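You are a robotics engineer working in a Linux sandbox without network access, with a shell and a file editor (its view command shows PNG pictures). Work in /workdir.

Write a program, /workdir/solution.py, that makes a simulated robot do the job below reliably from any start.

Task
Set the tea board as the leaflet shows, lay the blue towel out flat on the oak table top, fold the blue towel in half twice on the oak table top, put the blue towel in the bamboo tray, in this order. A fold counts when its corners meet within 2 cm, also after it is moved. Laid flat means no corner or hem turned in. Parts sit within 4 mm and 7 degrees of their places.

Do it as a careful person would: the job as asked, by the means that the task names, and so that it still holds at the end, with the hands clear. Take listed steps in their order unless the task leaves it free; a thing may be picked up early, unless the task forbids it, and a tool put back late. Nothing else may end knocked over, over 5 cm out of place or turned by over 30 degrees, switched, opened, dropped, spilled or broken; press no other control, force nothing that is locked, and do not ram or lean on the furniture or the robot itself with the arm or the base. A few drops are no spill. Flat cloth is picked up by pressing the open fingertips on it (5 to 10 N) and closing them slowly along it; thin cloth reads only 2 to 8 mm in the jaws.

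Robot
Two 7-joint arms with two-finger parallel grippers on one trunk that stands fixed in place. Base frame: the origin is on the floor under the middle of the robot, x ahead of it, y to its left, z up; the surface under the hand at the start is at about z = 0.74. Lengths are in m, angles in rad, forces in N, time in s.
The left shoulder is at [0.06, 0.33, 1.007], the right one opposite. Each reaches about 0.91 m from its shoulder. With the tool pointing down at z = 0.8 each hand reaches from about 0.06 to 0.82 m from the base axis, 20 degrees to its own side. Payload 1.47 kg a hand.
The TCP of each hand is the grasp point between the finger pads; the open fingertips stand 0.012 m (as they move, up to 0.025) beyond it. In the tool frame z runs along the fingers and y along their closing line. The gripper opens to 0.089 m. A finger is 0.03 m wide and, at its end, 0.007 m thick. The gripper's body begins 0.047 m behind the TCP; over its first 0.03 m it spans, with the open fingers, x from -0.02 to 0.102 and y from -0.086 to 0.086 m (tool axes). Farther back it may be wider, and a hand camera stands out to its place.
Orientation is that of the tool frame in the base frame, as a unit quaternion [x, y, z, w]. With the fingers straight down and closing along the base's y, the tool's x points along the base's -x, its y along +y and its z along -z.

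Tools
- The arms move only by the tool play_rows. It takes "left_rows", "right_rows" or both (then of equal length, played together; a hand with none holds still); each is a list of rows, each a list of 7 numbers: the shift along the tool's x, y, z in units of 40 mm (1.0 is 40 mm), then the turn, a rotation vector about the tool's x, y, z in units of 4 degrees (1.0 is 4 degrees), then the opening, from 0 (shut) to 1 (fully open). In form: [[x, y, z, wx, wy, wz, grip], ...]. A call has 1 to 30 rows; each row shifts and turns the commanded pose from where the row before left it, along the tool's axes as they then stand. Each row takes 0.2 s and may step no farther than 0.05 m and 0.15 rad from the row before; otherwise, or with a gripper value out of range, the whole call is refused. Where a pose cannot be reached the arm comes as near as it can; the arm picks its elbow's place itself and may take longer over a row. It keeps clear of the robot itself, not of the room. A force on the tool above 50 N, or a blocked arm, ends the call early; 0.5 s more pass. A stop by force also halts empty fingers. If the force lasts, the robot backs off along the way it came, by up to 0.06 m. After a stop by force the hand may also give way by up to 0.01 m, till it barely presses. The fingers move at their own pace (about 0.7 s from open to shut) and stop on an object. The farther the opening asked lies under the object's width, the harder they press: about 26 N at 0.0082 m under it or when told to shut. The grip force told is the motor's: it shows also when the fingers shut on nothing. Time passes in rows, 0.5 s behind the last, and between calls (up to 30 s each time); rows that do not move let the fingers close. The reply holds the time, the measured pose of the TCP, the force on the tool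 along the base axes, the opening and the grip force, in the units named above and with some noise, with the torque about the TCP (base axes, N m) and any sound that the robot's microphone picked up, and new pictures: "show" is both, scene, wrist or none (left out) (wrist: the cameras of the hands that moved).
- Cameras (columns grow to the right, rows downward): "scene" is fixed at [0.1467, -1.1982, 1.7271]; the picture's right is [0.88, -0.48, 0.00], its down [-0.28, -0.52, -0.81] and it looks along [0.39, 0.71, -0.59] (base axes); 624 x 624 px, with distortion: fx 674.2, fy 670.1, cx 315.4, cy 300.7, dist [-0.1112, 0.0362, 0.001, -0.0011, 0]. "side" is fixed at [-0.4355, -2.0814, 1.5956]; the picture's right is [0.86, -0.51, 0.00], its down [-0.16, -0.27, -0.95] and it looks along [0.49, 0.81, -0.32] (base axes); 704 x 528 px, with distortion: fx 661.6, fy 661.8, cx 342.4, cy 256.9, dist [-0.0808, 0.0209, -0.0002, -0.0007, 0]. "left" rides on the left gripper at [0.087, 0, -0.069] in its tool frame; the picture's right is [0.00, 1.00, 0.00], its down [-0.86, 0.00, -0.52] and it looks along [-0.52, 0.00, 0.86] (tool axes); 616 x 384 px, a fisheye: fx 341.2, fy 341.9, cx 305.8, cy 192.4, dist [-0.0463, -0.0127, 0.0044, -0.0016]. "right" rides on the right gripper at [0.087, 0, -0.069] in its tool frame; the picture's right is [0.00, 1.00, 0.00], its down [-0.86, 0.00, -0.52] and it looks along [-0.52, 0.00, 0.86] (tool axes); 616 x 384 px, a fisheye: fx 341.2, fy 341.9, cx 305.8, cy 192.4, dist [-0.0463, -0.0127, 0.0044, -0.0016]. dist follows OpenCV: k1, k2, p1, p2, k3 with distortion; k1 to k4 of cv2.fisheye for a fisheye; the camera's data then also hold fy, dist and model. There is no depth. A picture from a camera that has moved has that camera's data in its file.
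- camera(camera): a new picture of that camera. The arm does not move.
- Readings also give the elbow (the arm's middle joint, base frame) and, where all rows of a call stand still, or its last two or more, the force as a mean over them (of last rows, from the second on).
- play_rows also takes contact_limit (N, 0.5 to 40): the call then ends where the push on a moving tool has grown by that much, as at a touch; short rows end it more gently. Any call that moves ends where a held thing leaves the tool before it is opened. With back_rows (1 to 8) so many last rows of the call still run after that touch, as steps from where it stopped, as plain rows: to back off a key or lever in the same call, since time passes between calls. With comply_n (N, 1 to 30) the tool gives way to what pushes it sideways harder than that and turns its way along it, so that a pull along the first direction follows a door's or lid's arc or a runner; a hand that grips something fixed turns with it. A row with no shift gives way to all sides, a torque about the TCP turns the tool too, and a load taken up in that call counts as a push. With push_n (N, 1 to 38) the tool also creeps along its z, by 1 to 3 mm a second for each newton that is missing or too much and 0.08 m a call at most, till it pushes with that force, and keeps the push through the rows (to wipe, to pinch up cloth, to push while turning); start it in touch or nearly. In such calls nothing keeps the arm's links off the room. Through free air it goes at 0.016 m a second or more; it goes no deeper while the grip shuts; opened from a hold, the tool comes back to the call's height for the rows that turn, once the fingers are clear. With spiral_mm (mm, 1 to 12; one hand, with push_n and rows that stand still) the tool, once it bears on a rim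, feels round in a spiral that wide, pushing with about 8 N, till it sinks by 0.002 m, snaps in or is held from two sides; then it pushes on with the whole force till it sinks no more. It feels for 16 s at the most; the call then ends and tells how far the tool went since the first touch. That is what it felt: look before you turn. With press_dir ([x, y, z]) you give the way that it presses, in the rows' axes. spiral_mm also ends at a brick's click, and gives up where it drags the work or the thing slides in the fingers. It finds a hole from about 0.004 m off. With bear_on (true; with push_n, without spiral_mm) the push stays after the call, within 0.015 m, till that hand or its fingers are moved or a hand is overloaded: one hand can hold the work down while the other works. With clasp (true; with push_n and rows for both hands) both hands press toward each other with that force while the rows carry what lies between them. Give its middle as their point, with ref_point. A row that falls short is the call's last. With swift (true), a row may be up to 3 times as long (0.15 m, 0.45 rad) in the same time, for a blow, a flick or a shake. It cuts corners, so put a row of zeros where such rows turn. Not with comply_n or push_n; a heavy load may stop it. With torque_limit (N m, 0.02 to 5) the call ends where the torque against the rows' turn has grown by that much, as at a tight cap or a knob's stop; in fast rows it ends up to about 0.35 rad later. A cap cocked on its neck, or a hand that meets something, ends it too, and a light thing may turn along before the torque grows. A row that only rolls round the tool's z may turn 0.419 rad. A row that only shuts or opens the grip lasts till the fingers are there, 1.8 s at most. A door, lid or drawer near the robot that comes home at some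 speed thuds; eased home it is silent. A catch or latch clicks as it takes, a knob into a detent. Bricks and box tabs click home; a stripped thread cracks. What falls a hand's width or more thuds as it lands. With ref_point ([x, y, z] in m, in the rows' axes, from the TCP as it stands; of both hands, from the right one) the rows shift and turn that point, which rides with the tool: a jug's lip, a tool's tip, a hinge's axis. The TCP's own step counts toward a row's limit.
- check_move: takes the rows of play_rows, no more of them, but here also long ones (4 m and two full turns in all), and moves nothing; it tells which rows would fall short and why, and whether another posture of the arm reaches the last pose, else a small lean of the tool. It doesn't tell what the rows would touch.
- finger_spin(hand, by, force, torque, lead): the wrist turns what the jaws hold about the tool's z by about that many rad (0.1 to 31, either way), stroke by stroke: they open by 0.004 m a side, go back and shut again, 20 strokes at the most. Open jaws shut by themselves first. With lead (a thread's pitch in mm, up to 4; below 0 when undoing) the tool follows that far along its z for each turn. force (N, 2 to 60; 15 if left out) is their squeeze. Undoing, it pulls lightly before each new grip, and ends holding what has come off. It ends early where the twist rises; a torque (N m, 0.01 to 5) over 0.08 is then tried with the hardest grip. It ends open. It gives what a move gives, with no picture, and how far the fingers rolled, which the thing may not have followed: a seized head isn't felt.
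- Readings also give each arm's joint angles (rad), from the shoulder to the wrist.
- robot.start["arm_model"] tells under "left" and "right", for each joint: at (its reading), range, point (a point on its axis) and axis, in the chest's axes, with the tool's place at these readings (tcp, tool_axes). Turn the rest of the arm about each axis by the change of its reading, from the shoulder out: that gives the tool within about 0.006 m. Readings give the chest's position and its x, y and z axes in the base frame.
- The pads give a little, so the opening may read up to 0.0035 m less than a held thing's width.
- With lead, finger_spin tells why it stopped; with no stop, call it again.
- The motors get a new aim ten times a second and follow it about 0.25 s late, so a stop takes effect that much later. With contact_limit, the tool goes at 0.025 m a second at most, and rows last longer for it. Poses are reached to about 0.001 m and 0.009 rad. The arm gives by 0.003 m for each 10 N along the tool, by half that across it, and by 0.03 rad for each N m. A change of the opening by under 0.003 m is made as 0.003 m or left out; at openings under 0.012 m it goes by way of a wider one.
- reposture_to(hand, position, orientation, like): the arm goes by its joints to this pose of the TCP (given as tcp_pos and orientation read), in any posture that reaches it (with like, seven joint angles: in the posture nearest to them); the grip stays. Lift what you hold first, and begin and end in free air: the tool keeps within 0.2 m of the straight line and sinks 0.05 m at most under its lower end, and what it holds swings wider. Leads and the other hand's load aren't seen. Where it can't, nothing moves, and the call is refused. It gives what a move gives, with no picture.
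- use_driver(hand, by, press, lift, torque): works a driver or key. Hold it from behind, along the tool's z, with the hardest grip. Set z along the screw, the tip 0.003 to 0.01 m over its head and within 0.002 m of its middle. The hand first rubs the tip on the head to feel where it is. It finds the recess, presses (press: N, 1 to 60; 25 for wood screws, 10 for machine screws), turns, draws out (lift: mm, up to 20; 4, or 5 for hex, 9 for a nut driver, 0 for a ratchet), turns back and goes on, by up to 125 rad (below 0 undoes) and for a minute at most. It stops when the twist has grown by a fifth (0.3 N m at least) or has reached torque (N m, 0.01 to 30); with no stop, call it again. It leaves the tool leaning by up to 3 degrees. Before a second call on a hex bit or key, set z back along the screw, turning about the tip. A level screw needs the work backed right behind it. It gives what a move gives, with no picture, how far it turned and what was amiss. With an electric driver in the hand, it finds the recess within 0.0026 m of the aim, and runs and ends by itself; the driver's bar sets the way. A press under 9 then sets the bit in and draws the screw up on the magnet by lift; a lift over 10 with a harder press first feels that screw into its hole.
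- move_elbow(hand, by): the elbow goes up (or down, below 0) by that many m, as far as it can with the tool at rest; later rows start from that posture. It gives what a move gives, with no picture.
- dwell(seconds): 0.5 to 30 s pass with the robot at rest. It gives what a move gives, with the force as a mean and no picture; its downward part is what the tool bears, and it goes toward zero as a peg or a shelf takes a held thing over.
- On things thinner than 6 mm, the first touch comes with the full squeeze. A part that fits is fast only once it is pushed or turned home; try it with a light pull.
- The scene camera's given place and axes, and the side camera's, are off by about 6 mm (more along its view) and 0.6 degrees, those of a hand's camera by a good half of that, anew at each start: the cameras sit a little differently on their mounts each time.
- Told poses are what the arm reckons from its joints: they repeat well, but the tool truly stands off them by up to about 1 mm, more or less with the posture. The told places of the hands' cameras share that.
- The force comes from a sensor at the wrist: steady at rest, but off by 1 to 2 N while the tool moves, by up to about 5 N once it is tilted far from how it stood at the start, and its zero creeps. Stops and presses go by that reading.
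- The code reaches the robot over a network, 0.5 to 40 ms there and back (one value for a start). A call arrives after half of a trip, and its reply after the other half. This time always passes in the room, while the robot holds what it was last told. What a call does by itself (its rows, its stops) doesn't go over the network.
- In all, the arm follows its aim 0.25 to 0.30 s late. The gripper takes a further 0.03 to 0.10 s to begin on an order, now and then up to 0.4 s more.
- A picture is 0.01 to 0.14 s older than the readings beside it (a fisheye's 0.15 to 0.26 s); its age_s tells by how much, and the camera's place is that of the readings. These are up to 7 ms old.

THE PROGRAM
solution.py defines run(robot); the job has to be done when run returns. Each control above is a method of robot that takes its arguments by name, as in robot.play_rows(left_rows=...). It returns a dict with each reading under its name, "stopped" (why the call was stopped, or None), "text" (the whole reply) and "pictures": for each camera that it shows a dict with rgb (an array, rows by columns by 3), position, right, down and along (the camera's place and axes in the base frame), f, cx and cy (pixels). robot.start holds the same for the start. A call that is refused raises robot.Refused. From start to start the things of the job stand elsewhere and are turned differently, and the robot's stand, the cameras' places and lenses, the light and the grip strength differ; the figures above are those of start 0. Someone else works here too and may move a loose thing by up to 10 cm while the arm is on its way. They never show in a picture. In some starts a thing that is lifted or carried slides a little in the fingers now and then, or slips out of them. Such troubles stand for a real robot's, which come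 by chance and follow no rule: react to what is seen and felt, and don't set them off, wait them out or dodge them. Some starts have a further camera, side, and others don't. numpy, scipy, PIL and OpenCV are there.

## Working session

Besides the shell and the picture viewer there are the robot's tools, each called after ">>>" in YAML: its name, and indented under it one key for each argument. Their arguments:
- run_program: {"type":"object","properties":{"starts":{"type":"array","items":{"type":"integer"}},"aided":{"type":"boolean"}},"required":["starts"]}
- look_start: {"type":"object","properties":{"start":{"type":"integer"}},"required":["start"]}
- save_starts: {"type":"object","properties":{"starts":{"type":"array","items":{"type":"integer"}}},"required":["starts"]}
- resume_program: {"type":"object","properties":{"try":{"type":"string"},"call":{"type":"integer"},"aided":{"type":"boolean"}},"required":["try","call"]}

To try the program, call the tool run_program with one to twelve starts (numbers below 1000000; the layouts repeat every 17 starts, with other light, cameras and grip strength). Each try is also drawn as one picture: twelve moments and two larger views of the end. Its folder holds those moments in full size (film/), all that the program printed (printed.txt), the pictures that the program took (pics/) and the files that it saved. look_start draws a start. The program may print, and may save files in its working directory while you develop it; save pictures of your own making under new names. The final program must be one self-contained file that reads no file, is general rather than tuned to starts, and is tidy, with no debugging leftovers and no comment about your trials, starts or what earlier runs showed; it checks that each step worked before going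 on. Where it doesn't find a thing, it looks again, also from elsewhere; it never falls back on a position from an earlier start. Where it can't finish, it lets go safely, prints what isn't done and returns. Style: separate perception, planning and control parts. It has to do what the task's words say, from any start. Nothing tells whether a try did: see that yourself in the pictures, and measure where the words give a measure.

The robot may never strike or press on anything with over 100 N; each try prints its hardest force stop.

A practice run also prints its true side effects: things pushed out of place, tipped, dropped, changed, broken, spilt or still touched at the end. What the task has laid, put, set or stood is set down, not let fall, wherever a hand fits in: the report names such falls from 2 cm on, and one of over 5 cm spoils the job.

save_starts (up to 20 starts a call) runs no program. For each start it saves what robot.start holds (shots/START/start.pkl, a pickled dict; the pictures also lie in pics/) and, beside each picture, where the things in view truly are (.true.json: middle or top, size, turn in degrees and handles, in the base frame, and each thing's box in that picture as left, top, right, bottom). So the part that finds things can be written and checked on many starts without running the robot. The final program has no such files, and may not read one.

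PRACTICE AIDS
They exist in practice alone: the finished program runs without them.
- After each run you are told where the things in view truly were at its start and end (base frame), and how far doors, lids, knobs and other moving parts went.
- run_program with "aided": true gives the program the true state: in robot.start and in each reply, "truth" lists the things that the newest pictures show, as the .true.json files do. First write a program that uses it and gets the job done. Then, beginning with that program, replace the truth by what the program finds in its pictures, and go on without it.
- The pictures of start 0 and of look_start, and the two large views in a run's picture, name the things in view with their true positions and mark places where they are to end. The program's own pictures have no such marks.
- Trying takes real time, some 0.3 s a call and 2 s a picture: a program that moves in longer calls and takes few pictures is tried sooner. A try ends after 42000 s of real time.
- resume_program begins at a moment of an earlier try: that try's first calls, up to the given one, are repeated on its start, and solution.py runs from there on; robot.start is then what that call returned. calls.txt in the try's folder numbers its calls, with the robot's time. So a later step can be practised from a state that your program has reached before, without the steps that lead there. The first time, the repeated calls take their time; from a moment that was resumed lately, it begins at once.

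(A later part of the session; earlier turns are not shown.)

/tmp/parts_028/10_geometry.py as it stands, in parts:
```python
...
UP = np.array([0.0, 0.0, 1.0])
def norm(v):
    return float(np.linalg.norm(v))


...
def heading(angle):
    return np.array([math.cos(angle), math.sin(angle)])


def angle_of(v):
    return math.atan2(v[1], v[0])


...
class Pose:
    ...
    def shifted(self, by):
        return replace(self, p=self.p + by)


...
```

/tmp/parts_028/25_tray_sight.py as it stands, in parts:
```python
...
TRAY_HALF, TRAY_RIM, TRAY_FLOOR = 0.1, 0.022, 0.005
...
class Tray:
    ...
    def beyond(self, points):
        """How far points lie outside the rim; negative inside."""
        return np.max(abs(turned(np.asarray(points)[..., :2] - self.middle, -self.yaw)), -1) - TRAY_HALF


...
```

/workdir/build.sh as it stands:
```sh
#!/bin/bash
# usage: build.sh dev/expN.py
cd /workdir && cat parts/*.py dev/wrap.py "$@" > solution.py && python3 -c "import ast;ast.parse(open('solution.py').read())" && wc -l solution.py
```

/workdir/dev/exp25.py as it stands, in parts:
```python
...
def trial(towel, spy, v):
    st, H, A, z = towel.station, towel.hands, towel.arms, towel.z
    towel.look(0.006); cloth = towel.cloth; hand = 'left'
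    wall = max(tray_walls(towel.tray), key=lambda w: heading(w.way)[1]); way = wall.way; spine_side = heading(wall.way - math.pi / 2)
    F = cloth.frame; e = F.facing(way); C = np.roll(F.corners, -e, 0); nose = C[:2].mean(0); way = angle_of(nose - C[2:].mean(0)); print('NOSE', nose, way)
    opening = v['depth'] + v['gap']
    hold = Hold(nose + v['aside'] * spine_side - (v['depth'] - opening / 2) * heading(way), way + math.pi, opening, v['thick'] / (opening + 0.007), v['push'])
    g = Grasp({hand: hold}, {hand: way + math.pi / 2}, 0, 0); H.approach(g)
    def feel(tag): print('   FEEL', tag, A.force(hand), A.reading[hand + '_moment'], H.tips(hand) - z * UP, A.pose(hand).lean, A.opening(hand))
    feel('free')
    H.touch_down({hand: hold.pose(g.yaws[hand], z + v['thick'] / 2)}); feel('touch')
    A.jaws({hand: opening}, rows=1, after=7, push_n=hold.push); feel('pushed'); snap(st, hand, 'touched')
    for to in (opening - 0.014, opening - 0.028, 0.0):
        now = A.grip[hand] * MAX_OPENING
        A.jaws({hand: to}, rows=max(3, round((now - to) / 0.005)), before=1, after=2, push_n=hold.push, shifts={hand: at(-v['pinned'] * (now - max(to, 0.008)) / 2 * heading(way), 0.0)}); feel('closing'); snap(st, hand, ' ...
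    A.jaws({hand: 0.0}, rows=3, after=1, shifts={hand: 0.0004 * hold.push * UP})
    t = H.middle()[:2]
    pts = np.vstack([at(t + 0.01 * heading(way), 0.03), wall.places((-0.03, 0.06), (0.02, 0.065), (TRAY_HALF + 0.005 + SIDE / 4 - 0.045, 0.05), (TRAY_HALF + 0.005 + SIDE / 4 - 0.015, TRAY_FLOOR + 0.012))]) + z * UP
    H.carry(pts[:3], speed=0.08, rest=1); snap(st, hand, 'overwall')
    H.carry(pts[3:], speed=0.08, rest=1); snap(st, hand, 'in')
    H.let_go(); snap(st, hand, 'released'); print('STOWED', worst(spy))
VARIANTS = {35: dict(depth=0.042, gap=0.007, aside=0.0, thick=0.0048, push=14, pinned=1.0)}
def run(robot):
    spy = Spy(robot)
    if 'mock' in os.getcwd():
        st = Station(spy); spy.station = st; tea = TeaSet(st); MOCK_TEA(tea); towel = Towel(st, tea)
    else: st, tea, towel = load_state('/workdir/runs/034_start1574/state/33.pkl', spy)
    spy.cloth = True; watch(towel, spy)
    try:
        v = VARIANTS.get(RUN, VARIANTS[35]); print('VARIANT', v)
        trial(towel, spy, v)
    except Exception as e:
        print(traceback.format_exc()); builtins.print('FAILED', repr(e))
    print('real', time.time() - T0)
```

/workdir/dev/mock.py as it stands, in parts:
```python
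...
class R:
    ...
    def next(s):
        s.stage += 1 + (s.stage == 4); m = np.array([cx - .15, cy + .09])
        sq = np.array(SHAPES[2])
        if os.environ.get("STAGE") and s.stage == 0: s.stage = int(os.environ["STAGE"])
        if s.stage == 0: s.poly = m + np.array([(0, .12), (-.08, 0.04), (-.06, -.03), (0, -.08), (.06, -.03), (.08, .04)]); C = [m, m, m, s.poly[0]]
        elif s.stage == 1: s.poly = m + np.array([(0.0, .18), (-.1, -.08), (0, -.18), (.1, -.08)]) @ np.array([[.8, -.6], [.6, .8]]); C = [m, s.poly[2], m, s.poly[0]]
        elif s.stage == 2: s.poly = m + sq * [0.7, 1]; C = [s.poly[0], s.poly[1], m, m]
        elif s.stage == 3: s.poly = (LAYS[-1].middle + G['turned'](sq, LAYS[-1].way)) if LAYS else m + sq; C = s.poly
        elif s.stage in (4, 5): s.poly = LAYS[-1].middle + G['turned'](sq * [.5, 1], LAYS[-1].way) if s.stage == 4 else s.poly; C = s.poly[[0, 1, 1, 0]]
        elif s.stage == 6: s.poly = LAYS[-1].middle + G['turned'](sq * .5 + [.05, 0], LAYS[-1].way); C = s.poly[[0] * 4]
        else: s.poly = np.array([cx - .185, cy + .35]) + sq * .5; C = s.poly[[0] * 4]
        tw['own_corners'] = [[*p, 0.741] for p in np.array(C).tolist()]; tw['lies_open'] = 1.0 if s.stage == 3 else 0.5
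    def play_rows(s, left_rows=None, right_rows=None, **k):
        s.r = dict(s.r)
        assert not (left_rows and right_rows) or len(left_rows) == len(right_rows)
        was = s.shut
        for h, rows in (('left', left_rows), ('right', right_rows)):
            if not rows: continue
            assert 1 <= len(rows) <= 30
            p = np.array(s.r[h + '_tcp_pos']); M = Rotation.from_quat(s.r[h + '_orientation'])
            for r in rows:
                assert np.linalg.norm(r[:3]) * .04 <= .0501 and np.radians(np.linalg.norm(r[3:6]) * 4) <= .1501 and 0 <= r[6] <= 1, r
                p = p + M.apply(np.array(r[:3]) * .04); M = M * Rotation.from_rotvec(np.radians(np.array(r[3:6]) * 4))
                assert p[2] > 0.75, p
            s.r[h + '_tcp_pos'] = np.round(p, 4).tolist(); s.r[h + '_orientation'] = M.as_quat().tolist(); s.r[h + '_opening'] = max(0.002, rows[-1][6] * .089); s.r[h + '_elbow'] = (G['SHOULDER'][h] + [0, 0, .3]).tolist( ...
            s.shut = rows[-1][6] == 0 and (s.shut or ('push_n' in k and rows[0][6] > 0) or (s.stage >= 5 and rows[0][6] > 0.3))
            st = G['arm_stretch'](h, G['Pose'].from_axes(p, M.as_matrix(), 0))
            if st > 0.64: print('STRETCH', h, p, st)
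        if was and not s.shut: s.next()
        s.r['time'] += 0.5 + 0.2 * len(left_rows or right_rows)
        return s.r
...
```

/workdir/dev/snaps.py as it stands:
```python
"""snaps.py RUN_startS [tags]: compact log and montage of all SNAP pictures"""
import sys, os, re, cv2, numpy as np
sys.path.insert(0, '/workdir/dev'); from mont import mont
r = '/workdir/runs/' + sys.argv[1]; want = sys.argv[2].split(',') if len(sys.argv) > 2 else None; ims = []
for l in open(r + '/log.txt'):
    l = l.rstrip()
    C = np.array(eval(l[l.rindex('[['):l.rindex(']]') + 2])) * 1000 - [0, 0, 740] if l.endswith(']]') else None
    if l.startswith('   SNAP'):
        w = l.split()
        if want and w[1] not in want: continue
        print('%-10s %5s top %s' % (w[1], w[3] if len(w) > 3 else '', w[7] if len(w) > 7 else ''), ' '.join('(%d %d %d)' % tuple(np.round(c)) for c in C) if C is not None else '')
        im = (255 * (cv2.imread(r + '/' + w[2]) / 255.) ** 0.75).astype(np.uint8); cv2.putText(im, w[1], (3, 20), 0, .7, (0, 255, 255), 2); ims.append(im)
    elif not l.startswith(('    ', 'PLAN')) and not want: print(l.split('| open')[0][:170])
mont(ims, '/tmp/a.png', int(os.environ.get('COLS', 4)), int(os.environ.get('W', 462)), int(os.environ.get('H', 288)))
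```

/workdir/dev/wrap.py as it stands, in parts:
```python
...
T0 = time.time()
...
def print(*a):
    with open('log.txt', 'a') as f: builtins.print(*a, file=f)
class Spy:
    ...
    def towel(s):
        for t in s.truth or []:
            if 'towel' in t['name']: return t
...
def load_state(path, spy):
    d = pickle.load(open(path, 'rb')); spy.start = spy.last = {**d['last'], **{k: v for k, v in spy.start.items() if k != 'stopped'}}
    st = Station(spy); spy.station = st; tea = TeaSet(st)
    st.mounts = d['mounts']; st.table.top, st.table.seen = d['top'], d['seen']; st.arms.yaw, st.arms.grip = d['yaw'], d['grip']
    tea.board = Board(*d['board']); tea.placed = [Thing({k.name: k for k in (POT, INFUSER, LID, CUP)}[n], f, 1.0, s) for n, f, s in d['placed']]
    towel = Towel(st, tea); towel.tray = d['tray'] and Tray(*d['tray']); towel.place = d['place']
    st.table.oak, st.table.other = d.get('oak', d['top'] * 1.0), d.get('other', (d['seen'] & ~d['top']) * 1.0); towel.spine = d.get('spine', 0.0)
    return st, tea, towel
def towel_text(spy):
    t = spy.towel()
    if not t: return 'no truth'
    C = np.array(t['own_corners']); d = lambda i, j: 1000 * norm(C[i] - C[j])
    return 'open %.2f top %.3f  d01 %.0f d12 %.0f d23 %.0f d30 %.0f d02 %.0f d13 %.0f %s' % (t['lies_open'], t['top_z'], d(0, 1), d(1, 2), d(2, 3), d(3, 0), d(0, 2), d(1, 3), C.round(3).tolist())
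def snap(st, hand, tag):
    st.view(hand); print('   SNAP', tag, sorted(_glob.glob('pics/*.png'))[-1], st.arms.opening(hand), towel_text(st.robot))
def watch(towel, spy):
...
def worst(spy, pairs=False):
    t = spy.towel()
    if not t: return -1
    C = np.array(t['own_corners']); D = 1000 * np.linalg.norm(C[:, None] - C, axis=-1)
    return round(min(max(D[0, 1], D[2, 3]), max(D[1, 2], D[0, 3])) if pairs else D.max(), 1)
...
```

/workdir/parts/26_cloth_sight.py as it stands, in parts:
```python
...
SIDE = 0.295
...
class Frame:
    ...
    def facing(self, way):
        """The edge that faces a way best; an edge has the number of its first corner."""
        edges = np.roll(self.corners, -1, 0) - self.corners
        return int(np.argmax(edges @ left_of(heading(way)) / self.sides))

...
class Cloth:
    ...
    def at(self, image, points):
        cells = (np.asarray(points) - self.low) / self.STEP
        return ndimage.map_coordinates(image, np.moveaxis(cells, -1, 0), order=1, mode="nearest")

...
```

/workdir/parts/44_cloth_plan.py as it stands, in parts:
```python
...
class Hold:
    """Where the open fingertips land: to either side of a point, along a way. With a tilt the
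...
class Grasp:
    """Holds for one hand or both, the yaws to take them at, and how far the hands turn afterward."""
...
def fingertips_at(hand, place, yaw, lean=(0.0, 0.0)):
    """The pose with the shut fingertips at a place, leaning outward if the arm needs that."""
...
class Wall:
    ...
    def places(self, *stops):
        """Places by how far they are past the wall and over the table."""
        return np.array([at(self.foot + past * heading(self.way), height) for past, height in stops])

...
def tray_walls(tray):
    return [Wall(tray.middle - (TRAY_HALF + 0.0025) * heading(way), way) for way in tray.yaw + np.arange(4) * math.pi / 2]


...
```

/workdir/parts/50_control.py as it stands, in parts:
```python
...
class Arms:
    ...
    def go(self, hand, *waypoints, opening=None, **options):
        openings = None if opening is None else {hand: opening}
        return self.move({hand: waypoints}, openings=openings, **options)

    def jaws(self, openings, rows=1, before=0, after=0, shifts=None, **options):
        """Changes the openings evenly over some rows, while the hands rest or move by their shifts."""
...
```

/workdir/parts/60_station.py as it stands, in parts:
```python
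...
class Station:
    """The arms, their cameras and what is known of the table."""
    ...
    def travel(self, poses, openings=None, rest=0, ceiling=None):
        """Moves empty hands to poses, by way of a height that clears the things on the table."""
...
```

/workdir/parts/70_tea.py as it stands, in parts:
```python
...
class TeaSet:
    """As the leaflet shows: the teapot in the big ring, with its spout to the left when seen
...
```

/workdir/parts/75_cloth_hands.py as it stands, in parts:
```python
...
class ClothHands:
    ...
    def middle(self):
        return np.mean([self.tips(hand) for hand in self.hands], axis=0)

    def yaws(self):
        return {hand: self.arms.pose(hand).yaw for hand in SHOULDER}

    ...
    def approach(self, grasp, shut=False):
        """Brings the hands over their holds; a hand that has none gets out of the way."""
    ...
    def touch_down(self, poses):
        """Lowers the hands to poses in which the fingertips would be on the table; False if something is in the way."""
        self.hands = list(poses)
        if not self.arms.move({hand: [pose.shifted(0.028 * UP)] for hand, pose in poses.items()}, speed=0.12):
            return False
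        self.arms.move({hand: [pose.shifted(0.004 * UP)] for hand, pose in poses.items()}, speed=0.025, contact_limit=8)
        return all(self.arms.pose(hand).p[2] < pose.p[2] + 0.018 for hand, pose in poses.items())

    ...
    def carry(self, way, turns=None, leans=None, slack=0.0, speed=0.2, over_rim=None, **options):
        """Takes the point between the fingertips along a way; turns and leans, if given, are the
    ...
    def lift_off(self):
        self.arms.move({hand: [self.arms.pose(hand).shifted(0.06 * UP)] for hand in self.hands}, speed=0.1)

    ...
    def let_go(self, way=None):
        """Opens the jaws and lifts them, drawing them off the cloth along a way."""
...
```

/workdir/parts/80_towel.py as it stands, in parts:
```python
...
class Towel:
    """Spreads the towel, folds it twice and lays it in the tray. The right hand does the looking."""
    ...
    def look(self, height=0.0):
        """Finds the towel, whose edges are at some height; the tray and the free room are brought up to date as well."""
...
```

```bash
cd /workdir && cat > dev/exp26.py <<'E'
RUN = int(os.getcwd().split('/')[-1].split('_')[0]) if os.getcwd().split('/')[-1][:3].isdigit() else 0
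def pat(towel, spy, point, way, tag):
    st, H, A, z = towel.station, towel.hands, towel.arms, towel.z
    hand = 'left'; floor = z + TRAY_FLOOR * (towel.tray.beyond(point) < 0)
    pose = fingertips_at(hand, at(point, floor), way + math.pi / 2)
    st.travel({hand: pose.shifted(0.04 * UP)}, {hand: 0.0}, rest=1, ceiling=0.09); H.hands = [hand]
    A.go(hand, pose.shifted(0.003 * UP), speed=0.025, contact_limit=5); print('  PRESS', towel_text(spy)); H.lift_off(); snap(st, hand, tag)
def trial(towel, spy, v):
    st, H, A, z = towel.station, towel.hands, towel.arms, towel.z
    towel.look(0.006); cloth = towel.cloth; hand = 'left'
    wall = max(tray_walls(towel.tray), key=lambda w: heading(w.way)[1]); way = wall.way; spine_side = heading(wall.way - math.pi / 2)
    F = cloth.frame; e = F.facing(way); C = np.roll(F.corners, -e, 0); nose = C[:2].mean(0); way = angle_of(nose - C[2:].mean(0)); print('NOSE', nose, way)
    opening = v['depth'] + v['gap']
    hold = Hold(nose + v['aside'] * spine_side - (v['depth'] - opening / 2) * heading(way), way + math.pi, opening, v['thick'] / (opening + 0.007), v['push'])
    g = Grasp({hand: hold}, {hand: way + math.pi / 2}, 0, 0); H.approach(g)
    H.touch_down({hand: hold.pose(g.yaws[hand], z + v['thick'] / 2)})
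    A.jaws({hand: 0.0}, rows=10, before=8, after=2, push_n=hold.push, shifts={hand: at(-v['pinned'] * (opening - 0.012) / 2 * heading(way), 0.0)}); snap(st, hand, 'closed')
    A.jaws({hand: 0.0}, rows=3, after=1, shifts={hand: 0.0004 * hold.push * UP})
    t = H.middle()[:2]; end = TRAY_HALF + 0.005 + SIDE / 4 - 0.022; h = v['height']
    pts = np.vstack([at(t + 0.015 * heading(way), 0.012), wall.places((-0.035, h - 0.002), (0.02, h), (end - 0.035, h - 0.008), (end, TRAY_FLOOR + 0.008))]) + z * UP
    leans = [k * v['lean'] * heading(way) for k in (0.2, 1, 1, 0.6, 0)]
    H.carry(pts[:3], leans=leans[:3], speed=0.08, rest=1); snap(st, hand, 'overwall')
    H.carry(pts[3:], leans=leans[3:], speed=0.08, rest=1); snap(st, hand, 'in')
    H.let_go(); snap(st, hand, 'released'); print('STOWED', worst(spy))
    if v['pat']:
        c = np.mean(spy.towel()['own_corners'], 0)[:2]
        pat(towel, spy, c + 0.008 * heading(way) + 0.012 * spine_side, way, 'patted'); print('PATTED', worst(spy))
BASE = dict(depth=0.042, gap=0.007, aside=0.0, thick=0.0048, push=14, pinned=1.0, height=0.04, lean=0.0, pat=False)
VARIANTS = {36: dict(pat=True), 37: dict(lean=0.5, height=0.045), 38: dict(aside=-0.02, depth=0.05, pinned=0.6)}
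def run(robot):
    spy = Spy(robot)
    if 'mock' in os.getcwd():
        st = Station(spy); spy.station = st; tea = TeaSet(st); MOCK_TEA(tea); towel = Towel(st, tea)
    else: st, tea, towel = load_state('/workdir/runs/034_start1574/state/33.pkl', spy)
    spy.cloth = True; watch(towel, spy)
    try:
        v = {**BASE, **VARIANTS.get(RUN, VARIANTS[36])}; print('VARIANT', v)
        trial(towel, spy, v)
    except Exception as e:
        print(traceback.format_exc()); builtins.print('FAILED', repr(e))
    print('real', time.time() - T0)
E
./build.sh dev/exp26.py && sed -i 's/        if was and not s.shut: s.next()/        if was and not s.shut and (LAYS or s.stage != 3): s.next()/' dev/mock.py && STAGE=3 python3 dev/mock.py 10 2>&1 | tail
```

```text
2468 solution.py
   SNAP closed pics/002_left.png 0.002
   SNAP overwall pics/003_left.png 0.002
   SNAP in pics/004_left.png 0.002
   SNAP released pics/005_left.png 0.05
STOWED 413.0
  PRESS
   SNAP patted pics/006_left.png 0.002
PATTED 413.0
real 0.9420187473297119
```

>>> resume_program:
  try: "034_start1574"
  call: 184
  aided: true

```text
start 1574: the program ran to its end; ended at 337 s after 19 calls; force stops 0; side effects: none; picture: runs/036_start1574/film.png
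truly, at the start (base frame, m): tea board middle [0.555, -0.304, 0.748], turned -86.0 degrees; clay teapot middle [0.37, -0.434, 0.772], turned 88.0 degrees; tea infuser middle [0.328, -0.306, 0.759], turned -113.0 degrees; teapot lid middle [0.319, 0.04, 0.756], turned 77.0 degrees; tea cup middle [0.302, -0.123, 0.76], turned -64.0 degrees; tea cup middle [0.528, -0.071, 0.76], turned 135.0 degrees; tea cup middle [0.282, -0.202, 0.76], turned -83.0 degrees; tea cup middle [0.388, -0.216, 0.76], turned -105.0 degrees; blue towel middle [0.456, 0.087, 0.758], its own corners [[0.495, 0.136, 0.748], [0.493, 0.02, 0.741], [0.335, 0.015, 0.751], [0.443, 0.21, 0.741]], 34% lying open; oak table top top [0.565, 0.01, 0.74], turned -90.0 degrees; cloth tray top [0.38, 0.36, 0.745], turned -90.0 degrees; bamboo tray middle [0.38, 0.36, 0.751], turned -90.0 degrees; tea set leaflet middle [0.765, -0.234, 0.873], turned -92.0 degrees
truly, at the end (base frame, m): tea board middle [0.554, -0.304, 0.748], turned -87.0 degrees; clay teapot middle [0.55, -0.235, 0.784], turned -88.0 degrees; tea infuser middle [0.552, -0.235, 0.799], turned -116.0 degrees; teapot lid middle [0.552, -0.234, 0.827], turned 76.0 degrees; tea cup middle [0.52, -0.328, 0.772], turned -74.0 degrees; tea cup middle [0.591, -0.323, 0.772], turned 136.0 degrees; tea cup middle [0.524, -0.394, 0.772], turned -83.0 degrees; tea cup middle [0.596, -0.388, 0.772], turned -106.0 degrees; blue towel middle [0.375, 0.37, 0.749], its own corners [[0.304, 0.309, 0.757], [0.307, 0.296, 0.746], [0.302, 0.297, 0.746], [0.306, 0.309, 0.751]], 27% lying open; oak table top top [0.565, 0.01, 0.74], turned -90.0 degrees; cloth tray top [0.38, 0.36, 0.745], turned -90.0 degrees; bamboo tray middle [0.38, 0.36, 0.751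], turned -90.0 degrees
```

>>> resume_program:
  try: "034_start1574"
  call: 184
  aided: true

```text
start 1574: the program ran to its end; ended at 332 s after 15 calls; force stops 0; side effects: none; picture: runs/037_start1574/film.png
truly, at the start (base frame, m): tea board middle [0.555, -0.304, 0.748], turned -86.0 degrees; clay teapot middle [0.37, -0.434, 0.772], turned 88.0 degrees; tea infuser middle [0.328, -0.306, 0.759], turned -113.0 degrees; teapot lid middle [0.319, 0.04, 0.756], turned 77.0 degrees; tea cup middle [0.302, -0.123, 0.76], turned -64.0 degrees; tea cup middle [0.528, -0.071, 0.76], turned 135.0 degrees; tea cup middle [0.282, -0.202, 0.76], turned -83.0 degrees; tea cup middle [0.388, -0.216, 0.76], turned -105.0 degrees; blue towel middle [0.456, 0.087, 0.758], its own corners [[0.495, 0.136, 0.748], [0.493, 0.02, 0.741], [0.335, 0.015, 0.751], [0.443, 0.21, 0.741]], 34% lying open; oak table top top [0.565, 0.01, 0.74], turned -90.0 degrees; cloth tray top [0.38, 0.36, 0.745], turned -90.0 degrees; bamboo tray middle [0.38, 0.36, 0.751], turned -90.0 degrees; tea set leaflet middle [0.765, -0.234, 0.873], turned -92.0 degrees
truly, at the end (base frame, m): tea board middle [0.554, -0.304, 0.748], turned -87.0 degrees; clay teapot middle [0.55, -0.235, 0.784], turned -88.0 degrees; tea infuser middle [0.552, -0.235, 0.799], turned -116.0 degrees; teapot lid middle [0.552, -0.234, 0.827], turned 76.0 degrees; tea cup middle [0.52, -0.328, 0.772], turned -74.0 degrees; tea cup middle [0.591, -0.323, 0.772], turned 136.0 degrees; tea cup middle [0.524, -0.394, 0.772], turned -83.0 degrees; tea cup middle [0.596, -0.388, 0.772], turned -106.0 degrees; blue towel middle [0.374, 0.37, 0.749], its own corners [[0.303, 0.309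, 0.758], [0.307, 0.297, 0.746], [0.302, 0.296, 0.746], [0.304, 0.31, 0.751]], 26% lying open; oak table top top [0.565, 0.01, 0.74], turned -90.0 degrees; cloth tray top [0.38, 0.36, 0.745], turned -90.0 degrees; bamboo tray middle [0.38, 0.36, 0.751], turned -90.0 degrees
```

```bash
cd /workdir; for r in 036 037; do python3 dev/snaps.py ${r}_start1574 | cut -c1-200; grep PRESS runs/${r}_start1574/log.txt; cp /tmp/a.png /tmp/$r.png; done
```

```text
VARIANT {'depth': 0.042, 'gap': 0.007, 'aside': 0.0, 'thick': 0.0048, 'push': 14, 'pinned': 1.0, 'height': 0.04, 'lean': 0.0, 'pat': True}
LOOK call 2 t 311 real 5 area 0.25 whole 1 open 0 flat 0 sides [146 148 143 150] gaps [2 2 1 4] rag 4 
NOSE [0.3952 0.1438] 1.5787730458684073
closed     0.0123 top 0.768 (329 5 14) (331 2 1) (326 -4 1) (331 5 7)
overwall   0.012 top 0.805 (302 185 13) (308 175 1) (302 171 1) (306 182 7)
in         0.012 top 0.778 (304 310 19) (308 296 6) (302 297 6) (306 309 12)
released   0.0501 top 0.763 (304 309 19) (308 296 6) (302 297 6) (306 309 11)
STOWED 18.8
  PRESS open 0.27 top 0.763  d01 13 d12 7 d23 13 d30 2 d02 12 d13 13 [[0.304, 0.308, 0.748], [0.308, 0.296, 0.746], [0.301, 0.297, 0.746], [0.306, 0.309, 0.748]]
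patted       0.0 top 0.763 (304 309 17) (307 296 6) (302 297 6) (306 309 11)
PATTED 17.3
real 282.65663290023804
  PRESS open 0.27 top 0.763  d01 13 d12 7 d23 13 d30 2 d02 12 d13 13 [[0.304, 0.308, 0.748], [0.308, 0.296, 0.746], [0.301, 0.297, 0.746], [0.306, 0.309, 0.748]]
VARIANT {'depth': 0.042, 'gap': 0.007, 'aside': 0.0, 'thick': 0.0048, 'push': 14, 'pinned': 1.0, 'height': 0.045, 'lean': 0.5, 'pat': False}
LOOK call 2 t 311 real 7 area 0.25 whole 1 open 0 flat 0 sides [146 148 143 150] gaps [2 2 1 4] rag 4 
NOSE [0.3952 0.1438] 1.5787730458684073
closed     0.0123 top 0.764 (329 5 14) (331 2 1) (326 -4 1) (331 5 7)
overwall   0.012 top 0.812 (302 186 12) (309 176 1) (303 172 1) (306 184 6)
in         0.012 top 0.775 (303 309 18) (307 297 6) (302 296 6) (304 310 11)
released   0.0501 top 0.762 (303 309 18) (307 297 6) (302 296 6) (304 310 11)
STOWED 17.7
real 333.36299109458923
```

```bash
cd /workdir; grep -h "^LOOK\|STRIP\|FOLD" runs/034_start1574/log.txt | cut -c1-250; python3 - <<'E'
import glob,re,cv2,numpy as np
ims=[]
for r in sorted(glob.glob('/workdir/runs/033_start*')):
    for l in open(r+'/log.txt'):
        if l.startswith('   SNAP') and 'corner' in l.split()[1]:
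            w=l.split(); im=cv2.imread(r+'/'+w[2]); C=np.array(eval(l[l.rindex('[['):]))*1000
            D=np.linalg.norm(C[:,None]-C,axis=-1).max()
            if D>45: continue
            im=cv2.resize(im[72:312,158:458],None,fx=1.5,fy=1.5,interpolation=cv2.INTER_CUBIC)
            cv2.putText(im,'%s %s %.0f'%(r[-4:],w[1],D),(3,15),0,0.5,(0,255,255),1); ims.append(im)
ims=ims[:12]
while len(ims)%4: ims.append(ims[0]*0)
cv2.imwrite('/tmp/a.png',np.vstack([np.hstack(ims[i:i+4]) for i in range(0,len(ims),4)]))
E
```

```text
LOOK call 2 t 252 real 1097 area 1.01 whole 1 open 1 flat 1 sides [297 291 291 297] gaps [1 4 2 3] rag 7 | open 0.99 top 0.756  d01 289 d12 288 d23 292 d30 291 d02 413 d13 407 [[0.549, 0.179, 0.756], [0.519, -0.108, 0.743], [0.232, -0.086, 0.74], [0.
LOOK call 15 t 284 real 1370 area 0.51 whole 1 open 0 flat 0 sides [296 146 299 150] gaps [5 5 1 2] rag 4 | open 0.51 top 0.767  d01 282 d12 8 d23 286 d30 7 d02 288 d13 280 [[0.324, 0.283, 0.754], [0.329, 0.001, 0.741], [0.324, -0.005, 0.741], [0.322
FOLD1 7.8
STRIP [0.3944 0.2815] [ 0.395  -0.0041] length 0.28556709949608894 way 90.12460217660895 over 0.022634871682492615
LOOK call 33 t 310 real 1571 area 0.26 whole 1 open 0 flat 0 sides [148 150 144 150] gaps [3 2 2 2] rag 4 | open 0.27 top 0.756  d01 12 d12 8 d23 12 d30 5 d02 15 d13 7 [[0.327, 0.002, 0.753], [0.329, 0.0, 0.741], [0.323, -0.006, 0.741], [0.329, 0.002
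FOLD2 15.0
LOOK call 42 t 322 real 1632 area 0.26 whole 1 open 0 flat 0 sides [151 145 149 147] gaps [6 0 3 2] rag 4 | open 0.27 top 0.755  d01 13 d12 8 d23 12 d30 6 d02 16 d13 8 [[0.328, 0.003, 0.754], [0.33, 0.0, 0.741], [0.325, -0.006, 0.741], [0.33, 0.003, 
LOOK call 59 t 348 real 1836 area 0.28 whole 1 open 0 flat 0 sides [170 152 157 148] gaps [11  7  4  1] rag 7 | open 0.28 top 0.773  d01 52 d12 7 d23 22 d30 53 d02 56 d13 17 [[0.293, 0.305, 0.756], [0.318, 0.26, 0.765], [0.315, 0.255, 0.768], [0.331,
```

View /tmp/a.png

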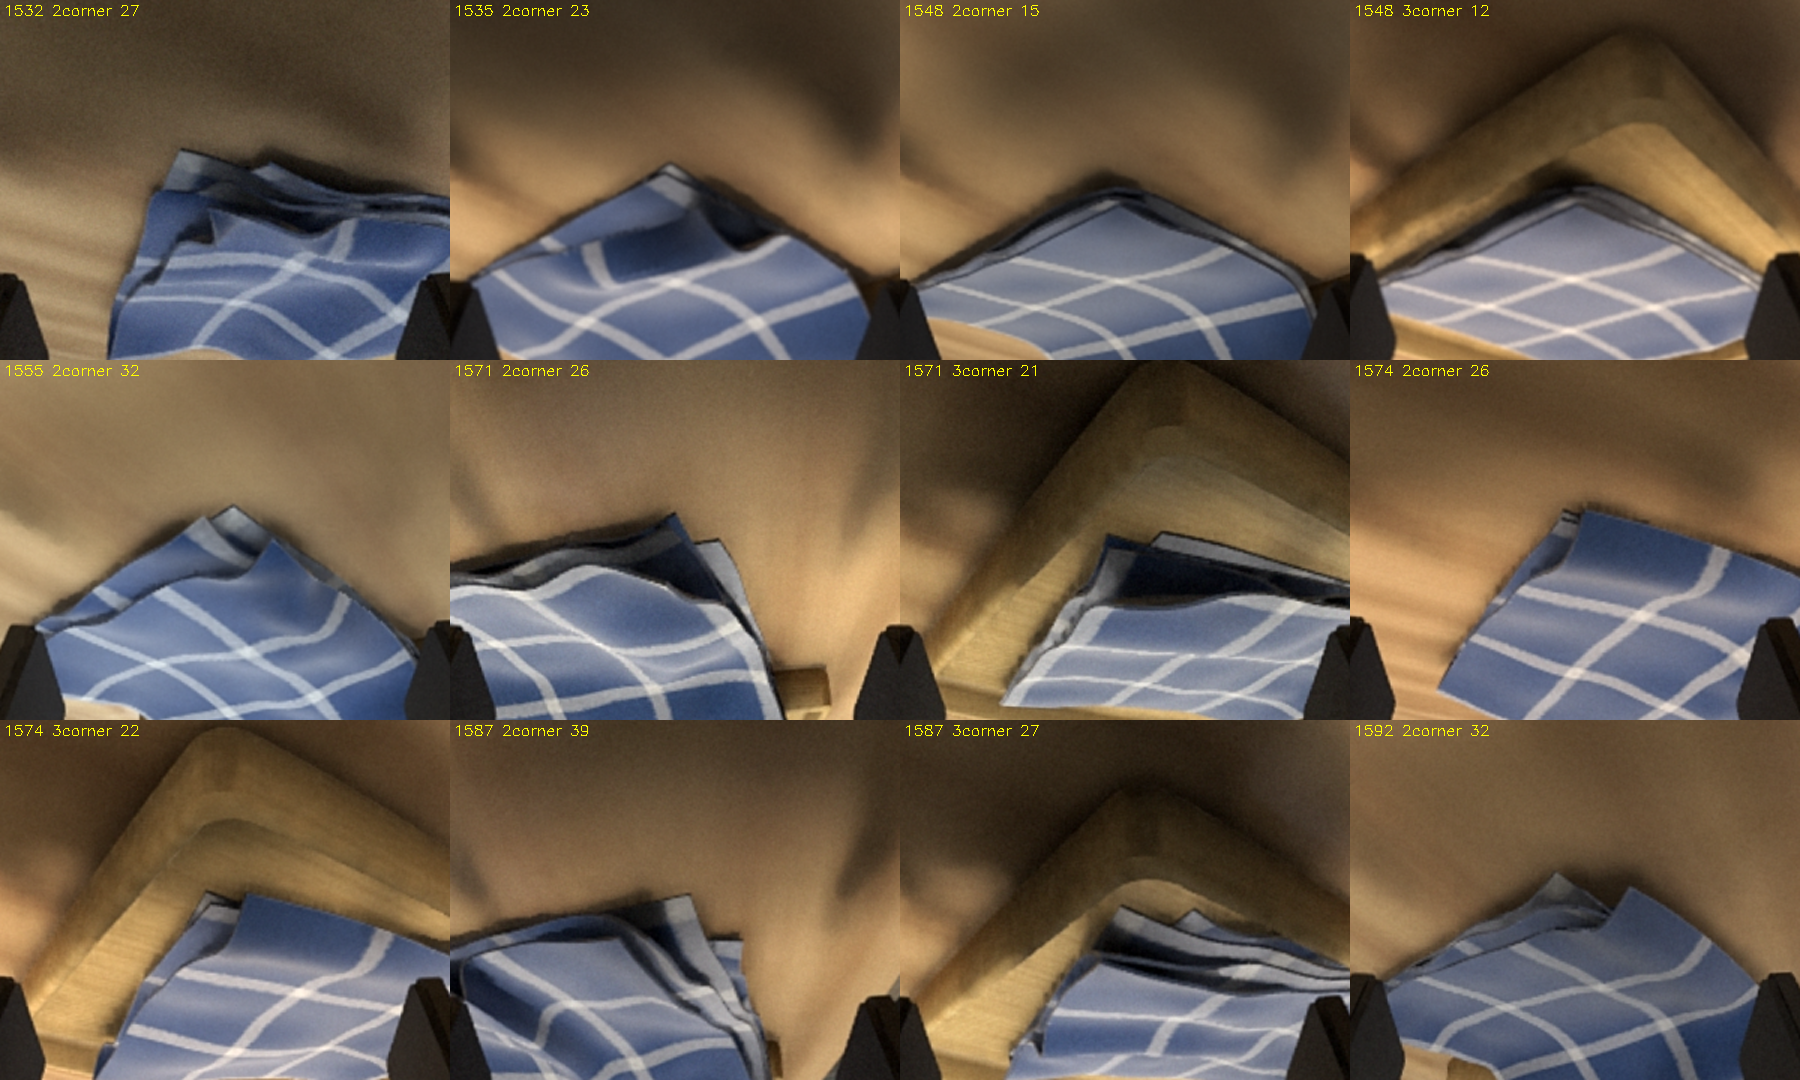

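```bash
cd /workdir && cat > dev/f1b.py <<'E'
"""per corner: flat state (z, deficiency), hung state, and the outcome"""
import sys, glob, re, numpy as np
rows = []
for run in sys.argv[1:]:
  for r in sorted(glob.glob('/workdir/runs/%s_start*' % run), key=lambda r: int(r.split('start')[1])):
    on = False; hist = ''
    for l in open(r + '/log.txt'):
        C = np.array(eval(l[l.rindex('[['):])) * 1000 - [0, 0, 740] if ']]' in l and 'd01' in l else None
        if l.startswith('SPREAD'): on = True; C0 = C; hung = None
        if not on: continue
        if l.startswith('    hang'): hung = C; way = np.radians(float(re.search(r'way (-?\d+)', l).group(1)))
        if l.startswith('FOLD1'):
            on = False
            if hung is None: continue
            u = np.array([np.cos(way), np.sin(way)]); v = np.array([-u[1], u[0]])
            D = np.linalg.norm(C[:, None] - C, axis=-1)
            pairs = [(0, 1), (2, 3)] if D[0, 1] < D[1, 2] else [(1, 2), (3, 0)]
            for a, b in pairs:
                if hung[a, :2] @ u > hung[b, :2] @ u: a, b = b, a
                # flat: shortfall of each corner from a square fitted to the others
                def short(k):
                    o = [(k + 1) % 4, (k + 2) % 4, (k + 3) % 4]; p = C0[o[0], :2] + C0[o[2], :2] - C0[o[1], :2]
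                    return (p - C0[k, :2]) @ (p - C0[o[1], :2]) / np.linalg.norm(p - C0[o[1], :2])
                d = C[a] - C[b]; h = hung[a] - hung[b]; s = np.sign((C[a, :2] - C[:, :2].mean(0)) @ v)
                rows.append((np.linalg.norm(d), '%s %s err %2d | top c%d flat z %2d -> z %2d | bot c%d flat z %2d -> z %2d | hung: apart %2d botIn %3d botHigher %3d | laid: botShort %3d botIn %3d' % (run, r.split('start')[1].ljust(4), np.linalg.norm(d), a, C0[a, 2], C[a, 2], b, C0[b, 2], C[b, 2], -h[:2] @ u, s * h[:2] @ v, -h[2], -d[:2] @ u, s * d[:2] @ v)))
for _, t in sorted(rows)[::-1]: print(t)
E
python3 dev/f1b.py 030 032 033
```

```text
032 1327 err 39 | top c0 flat z  6 -> z  6 | bot c1 flat z  6 -> z  3 | hung: apart 55 botIn  12 botHigher  24 | laid: botShort  39 botIn   3
033 1532 err 26 | top c2 flat z  2 -> z 14 | bot c3 flat z 16 -> z  1 | hung: apart 15 botIn  19 botHigher   0 | laid: botShort  15 botIn  17
033 1555 err 18 | top c2 flat z  1 -> z  4 | bot c1 flat z 11 -> z  1 | hung: apart 13 botIn   7 botHigher   2 | laid: botShort  14 botIn  12
032 1422 err 18 | top c1 flat z  5 -> z  1 | bot c0 flat z  1 -> z  1 | hung: apart  2 botIn -33 botHigher   4 | laid: botShort -18 botIn   2
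032 1365 err 17 | top c1 flat z  2 -> z 12 | bot c2 flat z  2 -> z  4 | hung: apart 13 botIn  -6 botHigher  17 | laid: botShort  12 botIn -10
030 866  err 16 | top c2 flat z  1 -> z 19 | bot c3 flat z  1 -> z 15 | hung: apart  1 botIn   7 botHigher   7 | laid: botShort  13 botIn  10
032 1504 err 16 | top c1 flat z 14 -> z 16 | bot c0 flat z  8 -> z  4 | hung: apart 32 botIn -28 botHigher -13 | laid: botShort  -6 botIn -10
030 851  err 15 | top c2 flat z  1 -> z 17 | bot c3 flat z  1 -> z 15 | hung: apart  2 botIn   5 botHigher   6 | laid: botShort  15 botIn   2
033 1571 err 15 | top c0 flat z 10 -> z 16 | bot c3 flat z 11 -> z  1 | hung: apart 25 botIn   4 botHigher   6 | laid: botShort   1 botIn   0
033 1592 err 14 | top c3 flat z 13 -> z 16 | bot c0 flat z  2 -> z  6 | hung: apart 23 botIn  -6 botHigher  -8 | laid: botShort  -8 botIn  -7
033 1587 err 14 | top c3 flat z 16 -> z 19 | bot c0 flat z  1 -> z 13 | hung: apart  5 botIn -12 botHigher   2 | laid: botShort   1 botIn -13
030 905  err 14 | top c1 flat z 14 -> z 14 | bot c0 flat z  6 -> z  3 | hung: apart 22 botIn -33 botHigher  -3 | laid: botShort  -1 botIn  -9
032 1388 err 13 | top c3 flat z  9 -> z 15 | bot c0 flat z 10 -> z  4 | hung: apart 15 botIn  -6 botHigher  -2 | laid: botShort  -3 botIn  -8
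033 1532 err 13 | top c1 flat z  1 -> z  7 | bot c0 flat z  1 -> z 10 | hung: apart  4 botIn  -8 botHigher  -1 | laid: botShort  10 botIn  -8
032 1404 err 12 | top c3 flat z  8 -> z 12 | bot c0 flat z  1 -> z  5 | hung: apart  4 botIn -11 botHigher   2 | laid: botShort   3 botIn -10
030 999  err 12 | top c3 flat z 15 -> z 16 | bot c0 flat z 12 -> z  5 | hung: apart 18 botIn  -5 botHigher  -3 | laid: botShort   0 botIn  -6
032 1309 err 11 | top c2 flat z  1 -> z  4 | bot c3 flat z  1 -> z  9 | hung: apart 22 botIn   7 botHigher  -4 | laid: botShort  -7 botIn   7
032 1309 err 11 | top c1 flat z  1 -> z  8 | bot c0 flat z  1 -> z  6 | hung: apart  6 botIn -11 botHigher   2 | laid: botShort   2 botIn -11
032 1481 err 11 | top c1 flat z  1 -> z 18 | bot c2 flat z  1 -> z 18 | hung: apart  1 botIn  -7 botHigher  -4 | laid: botShort -10 botIn  -5
032 1365 err 10 | top c3 flat z  1 -> z  1 | bot c0 flat z 10 -> z  1 | hung: apart  4 botIn  -8 botHigher   0 | laid: botShort   3 botIn -10
030 961  err  9 | top c2 flat z  1 -> z 14 | bot c1 flat z  1 -> z 13 | hung: apart  2 botIn   7 botHigher   2 | laid: botShort   9 botIn   3
033 1594 err  9 | top c3 flat z  3 -> z  7 | bot c0 flat z  1 -> z  5 | hung: apart  2 botIn -11 botHigher   2 | laid: botShort   2 botIn  -9
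032 1327 err  9 | top c3 flat z  1 -> z  6 | bot c2 flat z  5 -> z  7 | hung: apart 10 botIn  -7 botHigher   5 | laid: botShort   9 botIn   2
030 866  err  8 | top c1 flat z  1 -> z  5 | bot c0 flat z 10 -> z  1 | hung: apart 27 botIn -23 botHigher   8 | laid: botShort   5 botIn  -6
030 869  err  8 | top c2 flat z  1 -> z  1 | bot c3 flat z  1 -> z  1 | hung: apart 19 botIn   3 botHigher   5 | laid: botShort   8 botIn  -2
030 851  err  8 | top c1 flat z  1 -> z  2 | bot c0 flat z  1 -> z  1 | hung: apart  8 botIn  -7 botHigher   2 | laid: botShort   4 botIn  -7
030 833  err  8 | top c1 flat z -8 -> z  2 | bot c0 flat z  1 -> z  1 | hung: apart 20 botIn  -6 botHigher   1 | laid: botShort   7 botIn  -4
033 1574 err  8 | top c2 flat z  0 -> z  1 | bot c1 flat z  3 -> z  1 | hung: apart  7 botIn   9 botHigher  -3 | laid: botShort   4 botIn   7
032 1422 err  8 | top c3 flat z  1 -> z  1 | bot c2 flat z  8 -> z  1 | hung: apart  8 botIn   2 botHigher  -3 | laid: botShort   4 botIn   7
030 923  err  7 | top c0 flat z  1 -> z  7 | bot c1 flat z  1 -> z  6 | hung: apart  4 botIn   4 botHigher   9 | laid: botShort   7 botIn   3
033 1535 err  7 | top c2 flat z  1 -> z  8 | bot c1 flat z  2 -> z  1 | hung: apart  7 botIn   0 botHigher   0 | laid: botShort   3 botIn   0
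033 1530 err  7 | top c1 flat z  1 -> z  6 | bot c0 flat z  2 -> z  7 | hung: apart  1 botIn -15 botHigher  -3 | laid: botShort  -4 botIn  -5
033 1587 err  7 | top c2 flat z  1 -> z 10 | bot c1 flat z  2 -> z  7 | hung: apart 13 botIn   4 botHigher   7 | laid: botShort   6 botIn   2
030 887  err  6 | top c2 flat z  1 -> z  1 | bot c1 flat z  2 -> z  1 | hung: apart  5 botIn   7 botHigher  -2 | laid: botShort   4 botIn   5
033 1574 err  5 | top c3 flat z  2 -> z  4 | bot c0 flat z 16 -> z  1 | hung: apart 10 botIn  -4 botHigher   0 | laid: botShort   1 botIn  -5
032 1442 err  5 | top c3 flat z  1 -> z  2 | bot c0 flat z  1 -> z  4 | hung: apart  1 botIn   3 botHigher   2 | laid: botShort   5 botIn  -2
032 1442 err  5 | top c1 flat z  2 -> z  4 | bot c2 flat z  1 -> z  5 | hung: apart  0 botIn  -2 botHigher  -4 | laid: botShort  -5 botIn  -2
032 1327 err  5 | top c2 flat z  1 -> z  1 | bot c1 flat z  2 -> z  1 | hung: apart  3 botIn   3 botHigher   1 | laid: botShort   5 botIn   2
032 1475 err  5 | top c2 flat z  2 -> z  6 | bot c1 flat z  3 -> z  6 | hung: apart  3 botIn   2 botHigher   1 | laid: botShort   5 botIn   1
030 887  err  5 | top c3 flat z  1 -> z  1 | bot c0 flat z 11 -> z  1 | hung: apart 12 botIn   1 botHigher   2 | laid: botShort   5 botIn  -1
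030 848  err  5 | top c3 flat z  1 -> z  2 | bot c0 flat z  1 -> z  1 | hung: apart  0 botIn  -5 botHigher   1 | laid: botShort   3 botIn  -4
030 905  err  4 | top c2 flat z  2 -> z 13 | bot c3 flat z  2 -> z 11 | hung: apart  1 botIn  -3 botHigher   1 | laid: botShort   4 botIn  -2
033 1555 err  4 | top c3 flat z  4 -> z  3 | bot c0 flat z  3 -> z  1 | hung: apart 10 botIn  -2 botHigher  -2 | laid: botShort   3 botIn  -3
032 1475 err  4 | top c3 flat z  1 -> z  3 | bot c0 flat z  1 -> z  2 | hung: apart  0 botIn  -4 botHigher  -4 | laid: botShort  -4 botIn  -2
032 1327 err  4 | top c3 flat z  1 -> z  3 | bot c0 flat z  9 -> z  1 | hung: apart  9 botIn  -1 botHigher   0 | laid: botShort   4 botIn  -1
030 869  err  4 | top c1 flat z  1 -> z  3 | bot c0 flat z  1 -> z  2 | hung: apart  3 botIn -12 botHigher   0 | laid: botShort   2 botIn  -4
030 848  err  4 | top c2 flat z  1 -> z  8 | bot c1 flat z  1 -> z  7 | hung: apart  1 botIn   4 botHigher   2 | laid: botShort   4 botIn   2
033 1594 err  4 | top c2 flat z  1 -> z  8 | bot c1 flat z  3 -> z  6 | hung: apart  2 botIn   1 botHigher   6 | laid: botShort   4 botIn   0
030 923  err  4 | top c1 flat z  1 -> z  4 | bot c0 flat z  3 -> z  1 | hung: apart  4 botIn  -2 botHigher  -7 | laid: botShort  -3 botIn  -1
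030 923  err  4 | top c2 flat z  1 -> z 12 | bot c3 flat z  1 -> z 13 | hung: apart  3 botIn  -1 botHigher   0 | laid: botShort   4 botIn  -1
032 1404 err  4 | top c2 flat z  2 -> z  4 | bot c1 flat z  2 -> z  4 | hung: apart  2 botIn   6 botHigher   3 | laid: botShort   1 botIn   4
033 1592 err  3 | top c2 flat z  2 -> z  4 | bot c1 flat z  1 -> z  3 | hung: apart  4 botIn   2 botHigher   2 | laid: botShort   3 botIn   2
030 999  err  3 | top c2 flat z  1 -> z  6 | bot c1 flat z  3 -> z  5 | hung: apart  2 botIn  -1 botHigher   5 | laid: botShort   3 botIn   2
033 1535 err  3 | top c3 flat z  1 -> z  2 | bot c0 flat z  1 -> z  1 | hung: apart  1 botIn  -4 botHigher  -3 | laid: botShort   1 botIn  -3
032 1504 err  3 | top c2 flat z  1 -> z  9 | bot c3 flat z  1 -> z  8 | hung: apart  0 botIn   0 botHigher  -3 | laid: botShort  -1 botIn   3
030 961  err  3 | top c3 flat z  2 -> z  3 | bot c0 flat z  1 -> z  2 | hung: apart  1 botIn  -2 botHigher  -5 | laid: botShort  -3 botIn  -1
033 1548 err  3 | top c2 flat z  1 -> z  5 | bot c1 flat z  1 -> z  5 | hung: apart  2 botIn   1 botHigher  -1 | laid: botShort   1 botIn  -3
032 1388 err  3 | top c1 flat z  3 -> z  1 | bot c2 flat z  1 -> z  2 | hung: apart  0 botIn   1 botHigher  -4 | laid: botShort  -3 botIn   0
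030 833  err  3 | top c2 flat z -3 -> z  1 | bot c3 flat z  1 -> z  1 | hung: apart  2 botIn   4 botHigher  -2 | laid: botShort   3 botIn   1
032 1481 err  2 | top c3 flat z  1 -> z  3 | bot c0 flat z  1 -> z  1 | hung: apart  0 botIn   0 botHigher  -9 | laid: botShort  -2 botIn   0
033 1571 err  2 | top c1 flat z  1 -> z  3 | bot c2 flat z  1 -> z  2 | hung: apart  5 botIn   0 botHigher   2 | laid: botShort   2 botIn   0
033 1548 err  2 | top c3 flat z  1 -> z  2 | bot c0 flat z  8 -> z  1 | hung: apart 10 botIn   0 botHigher  -2 | laid: botShort   1 botIn  -2
030 923  err  2 | top c2 flat z  1 -> z  5 | bot c3 flat z  1 -> z  5 | hung: apart  2 botIn  -2 botHigher  -2 | laid: botShort   2 botIn  -1
033 1530 err  1 | top c2 flat z  1 -> z  6 | bot c3 flat z  1 -> z  5 | hung: apart  0 botIn   0 botHigher   2 | laid: botShort   1 botIn   0
```

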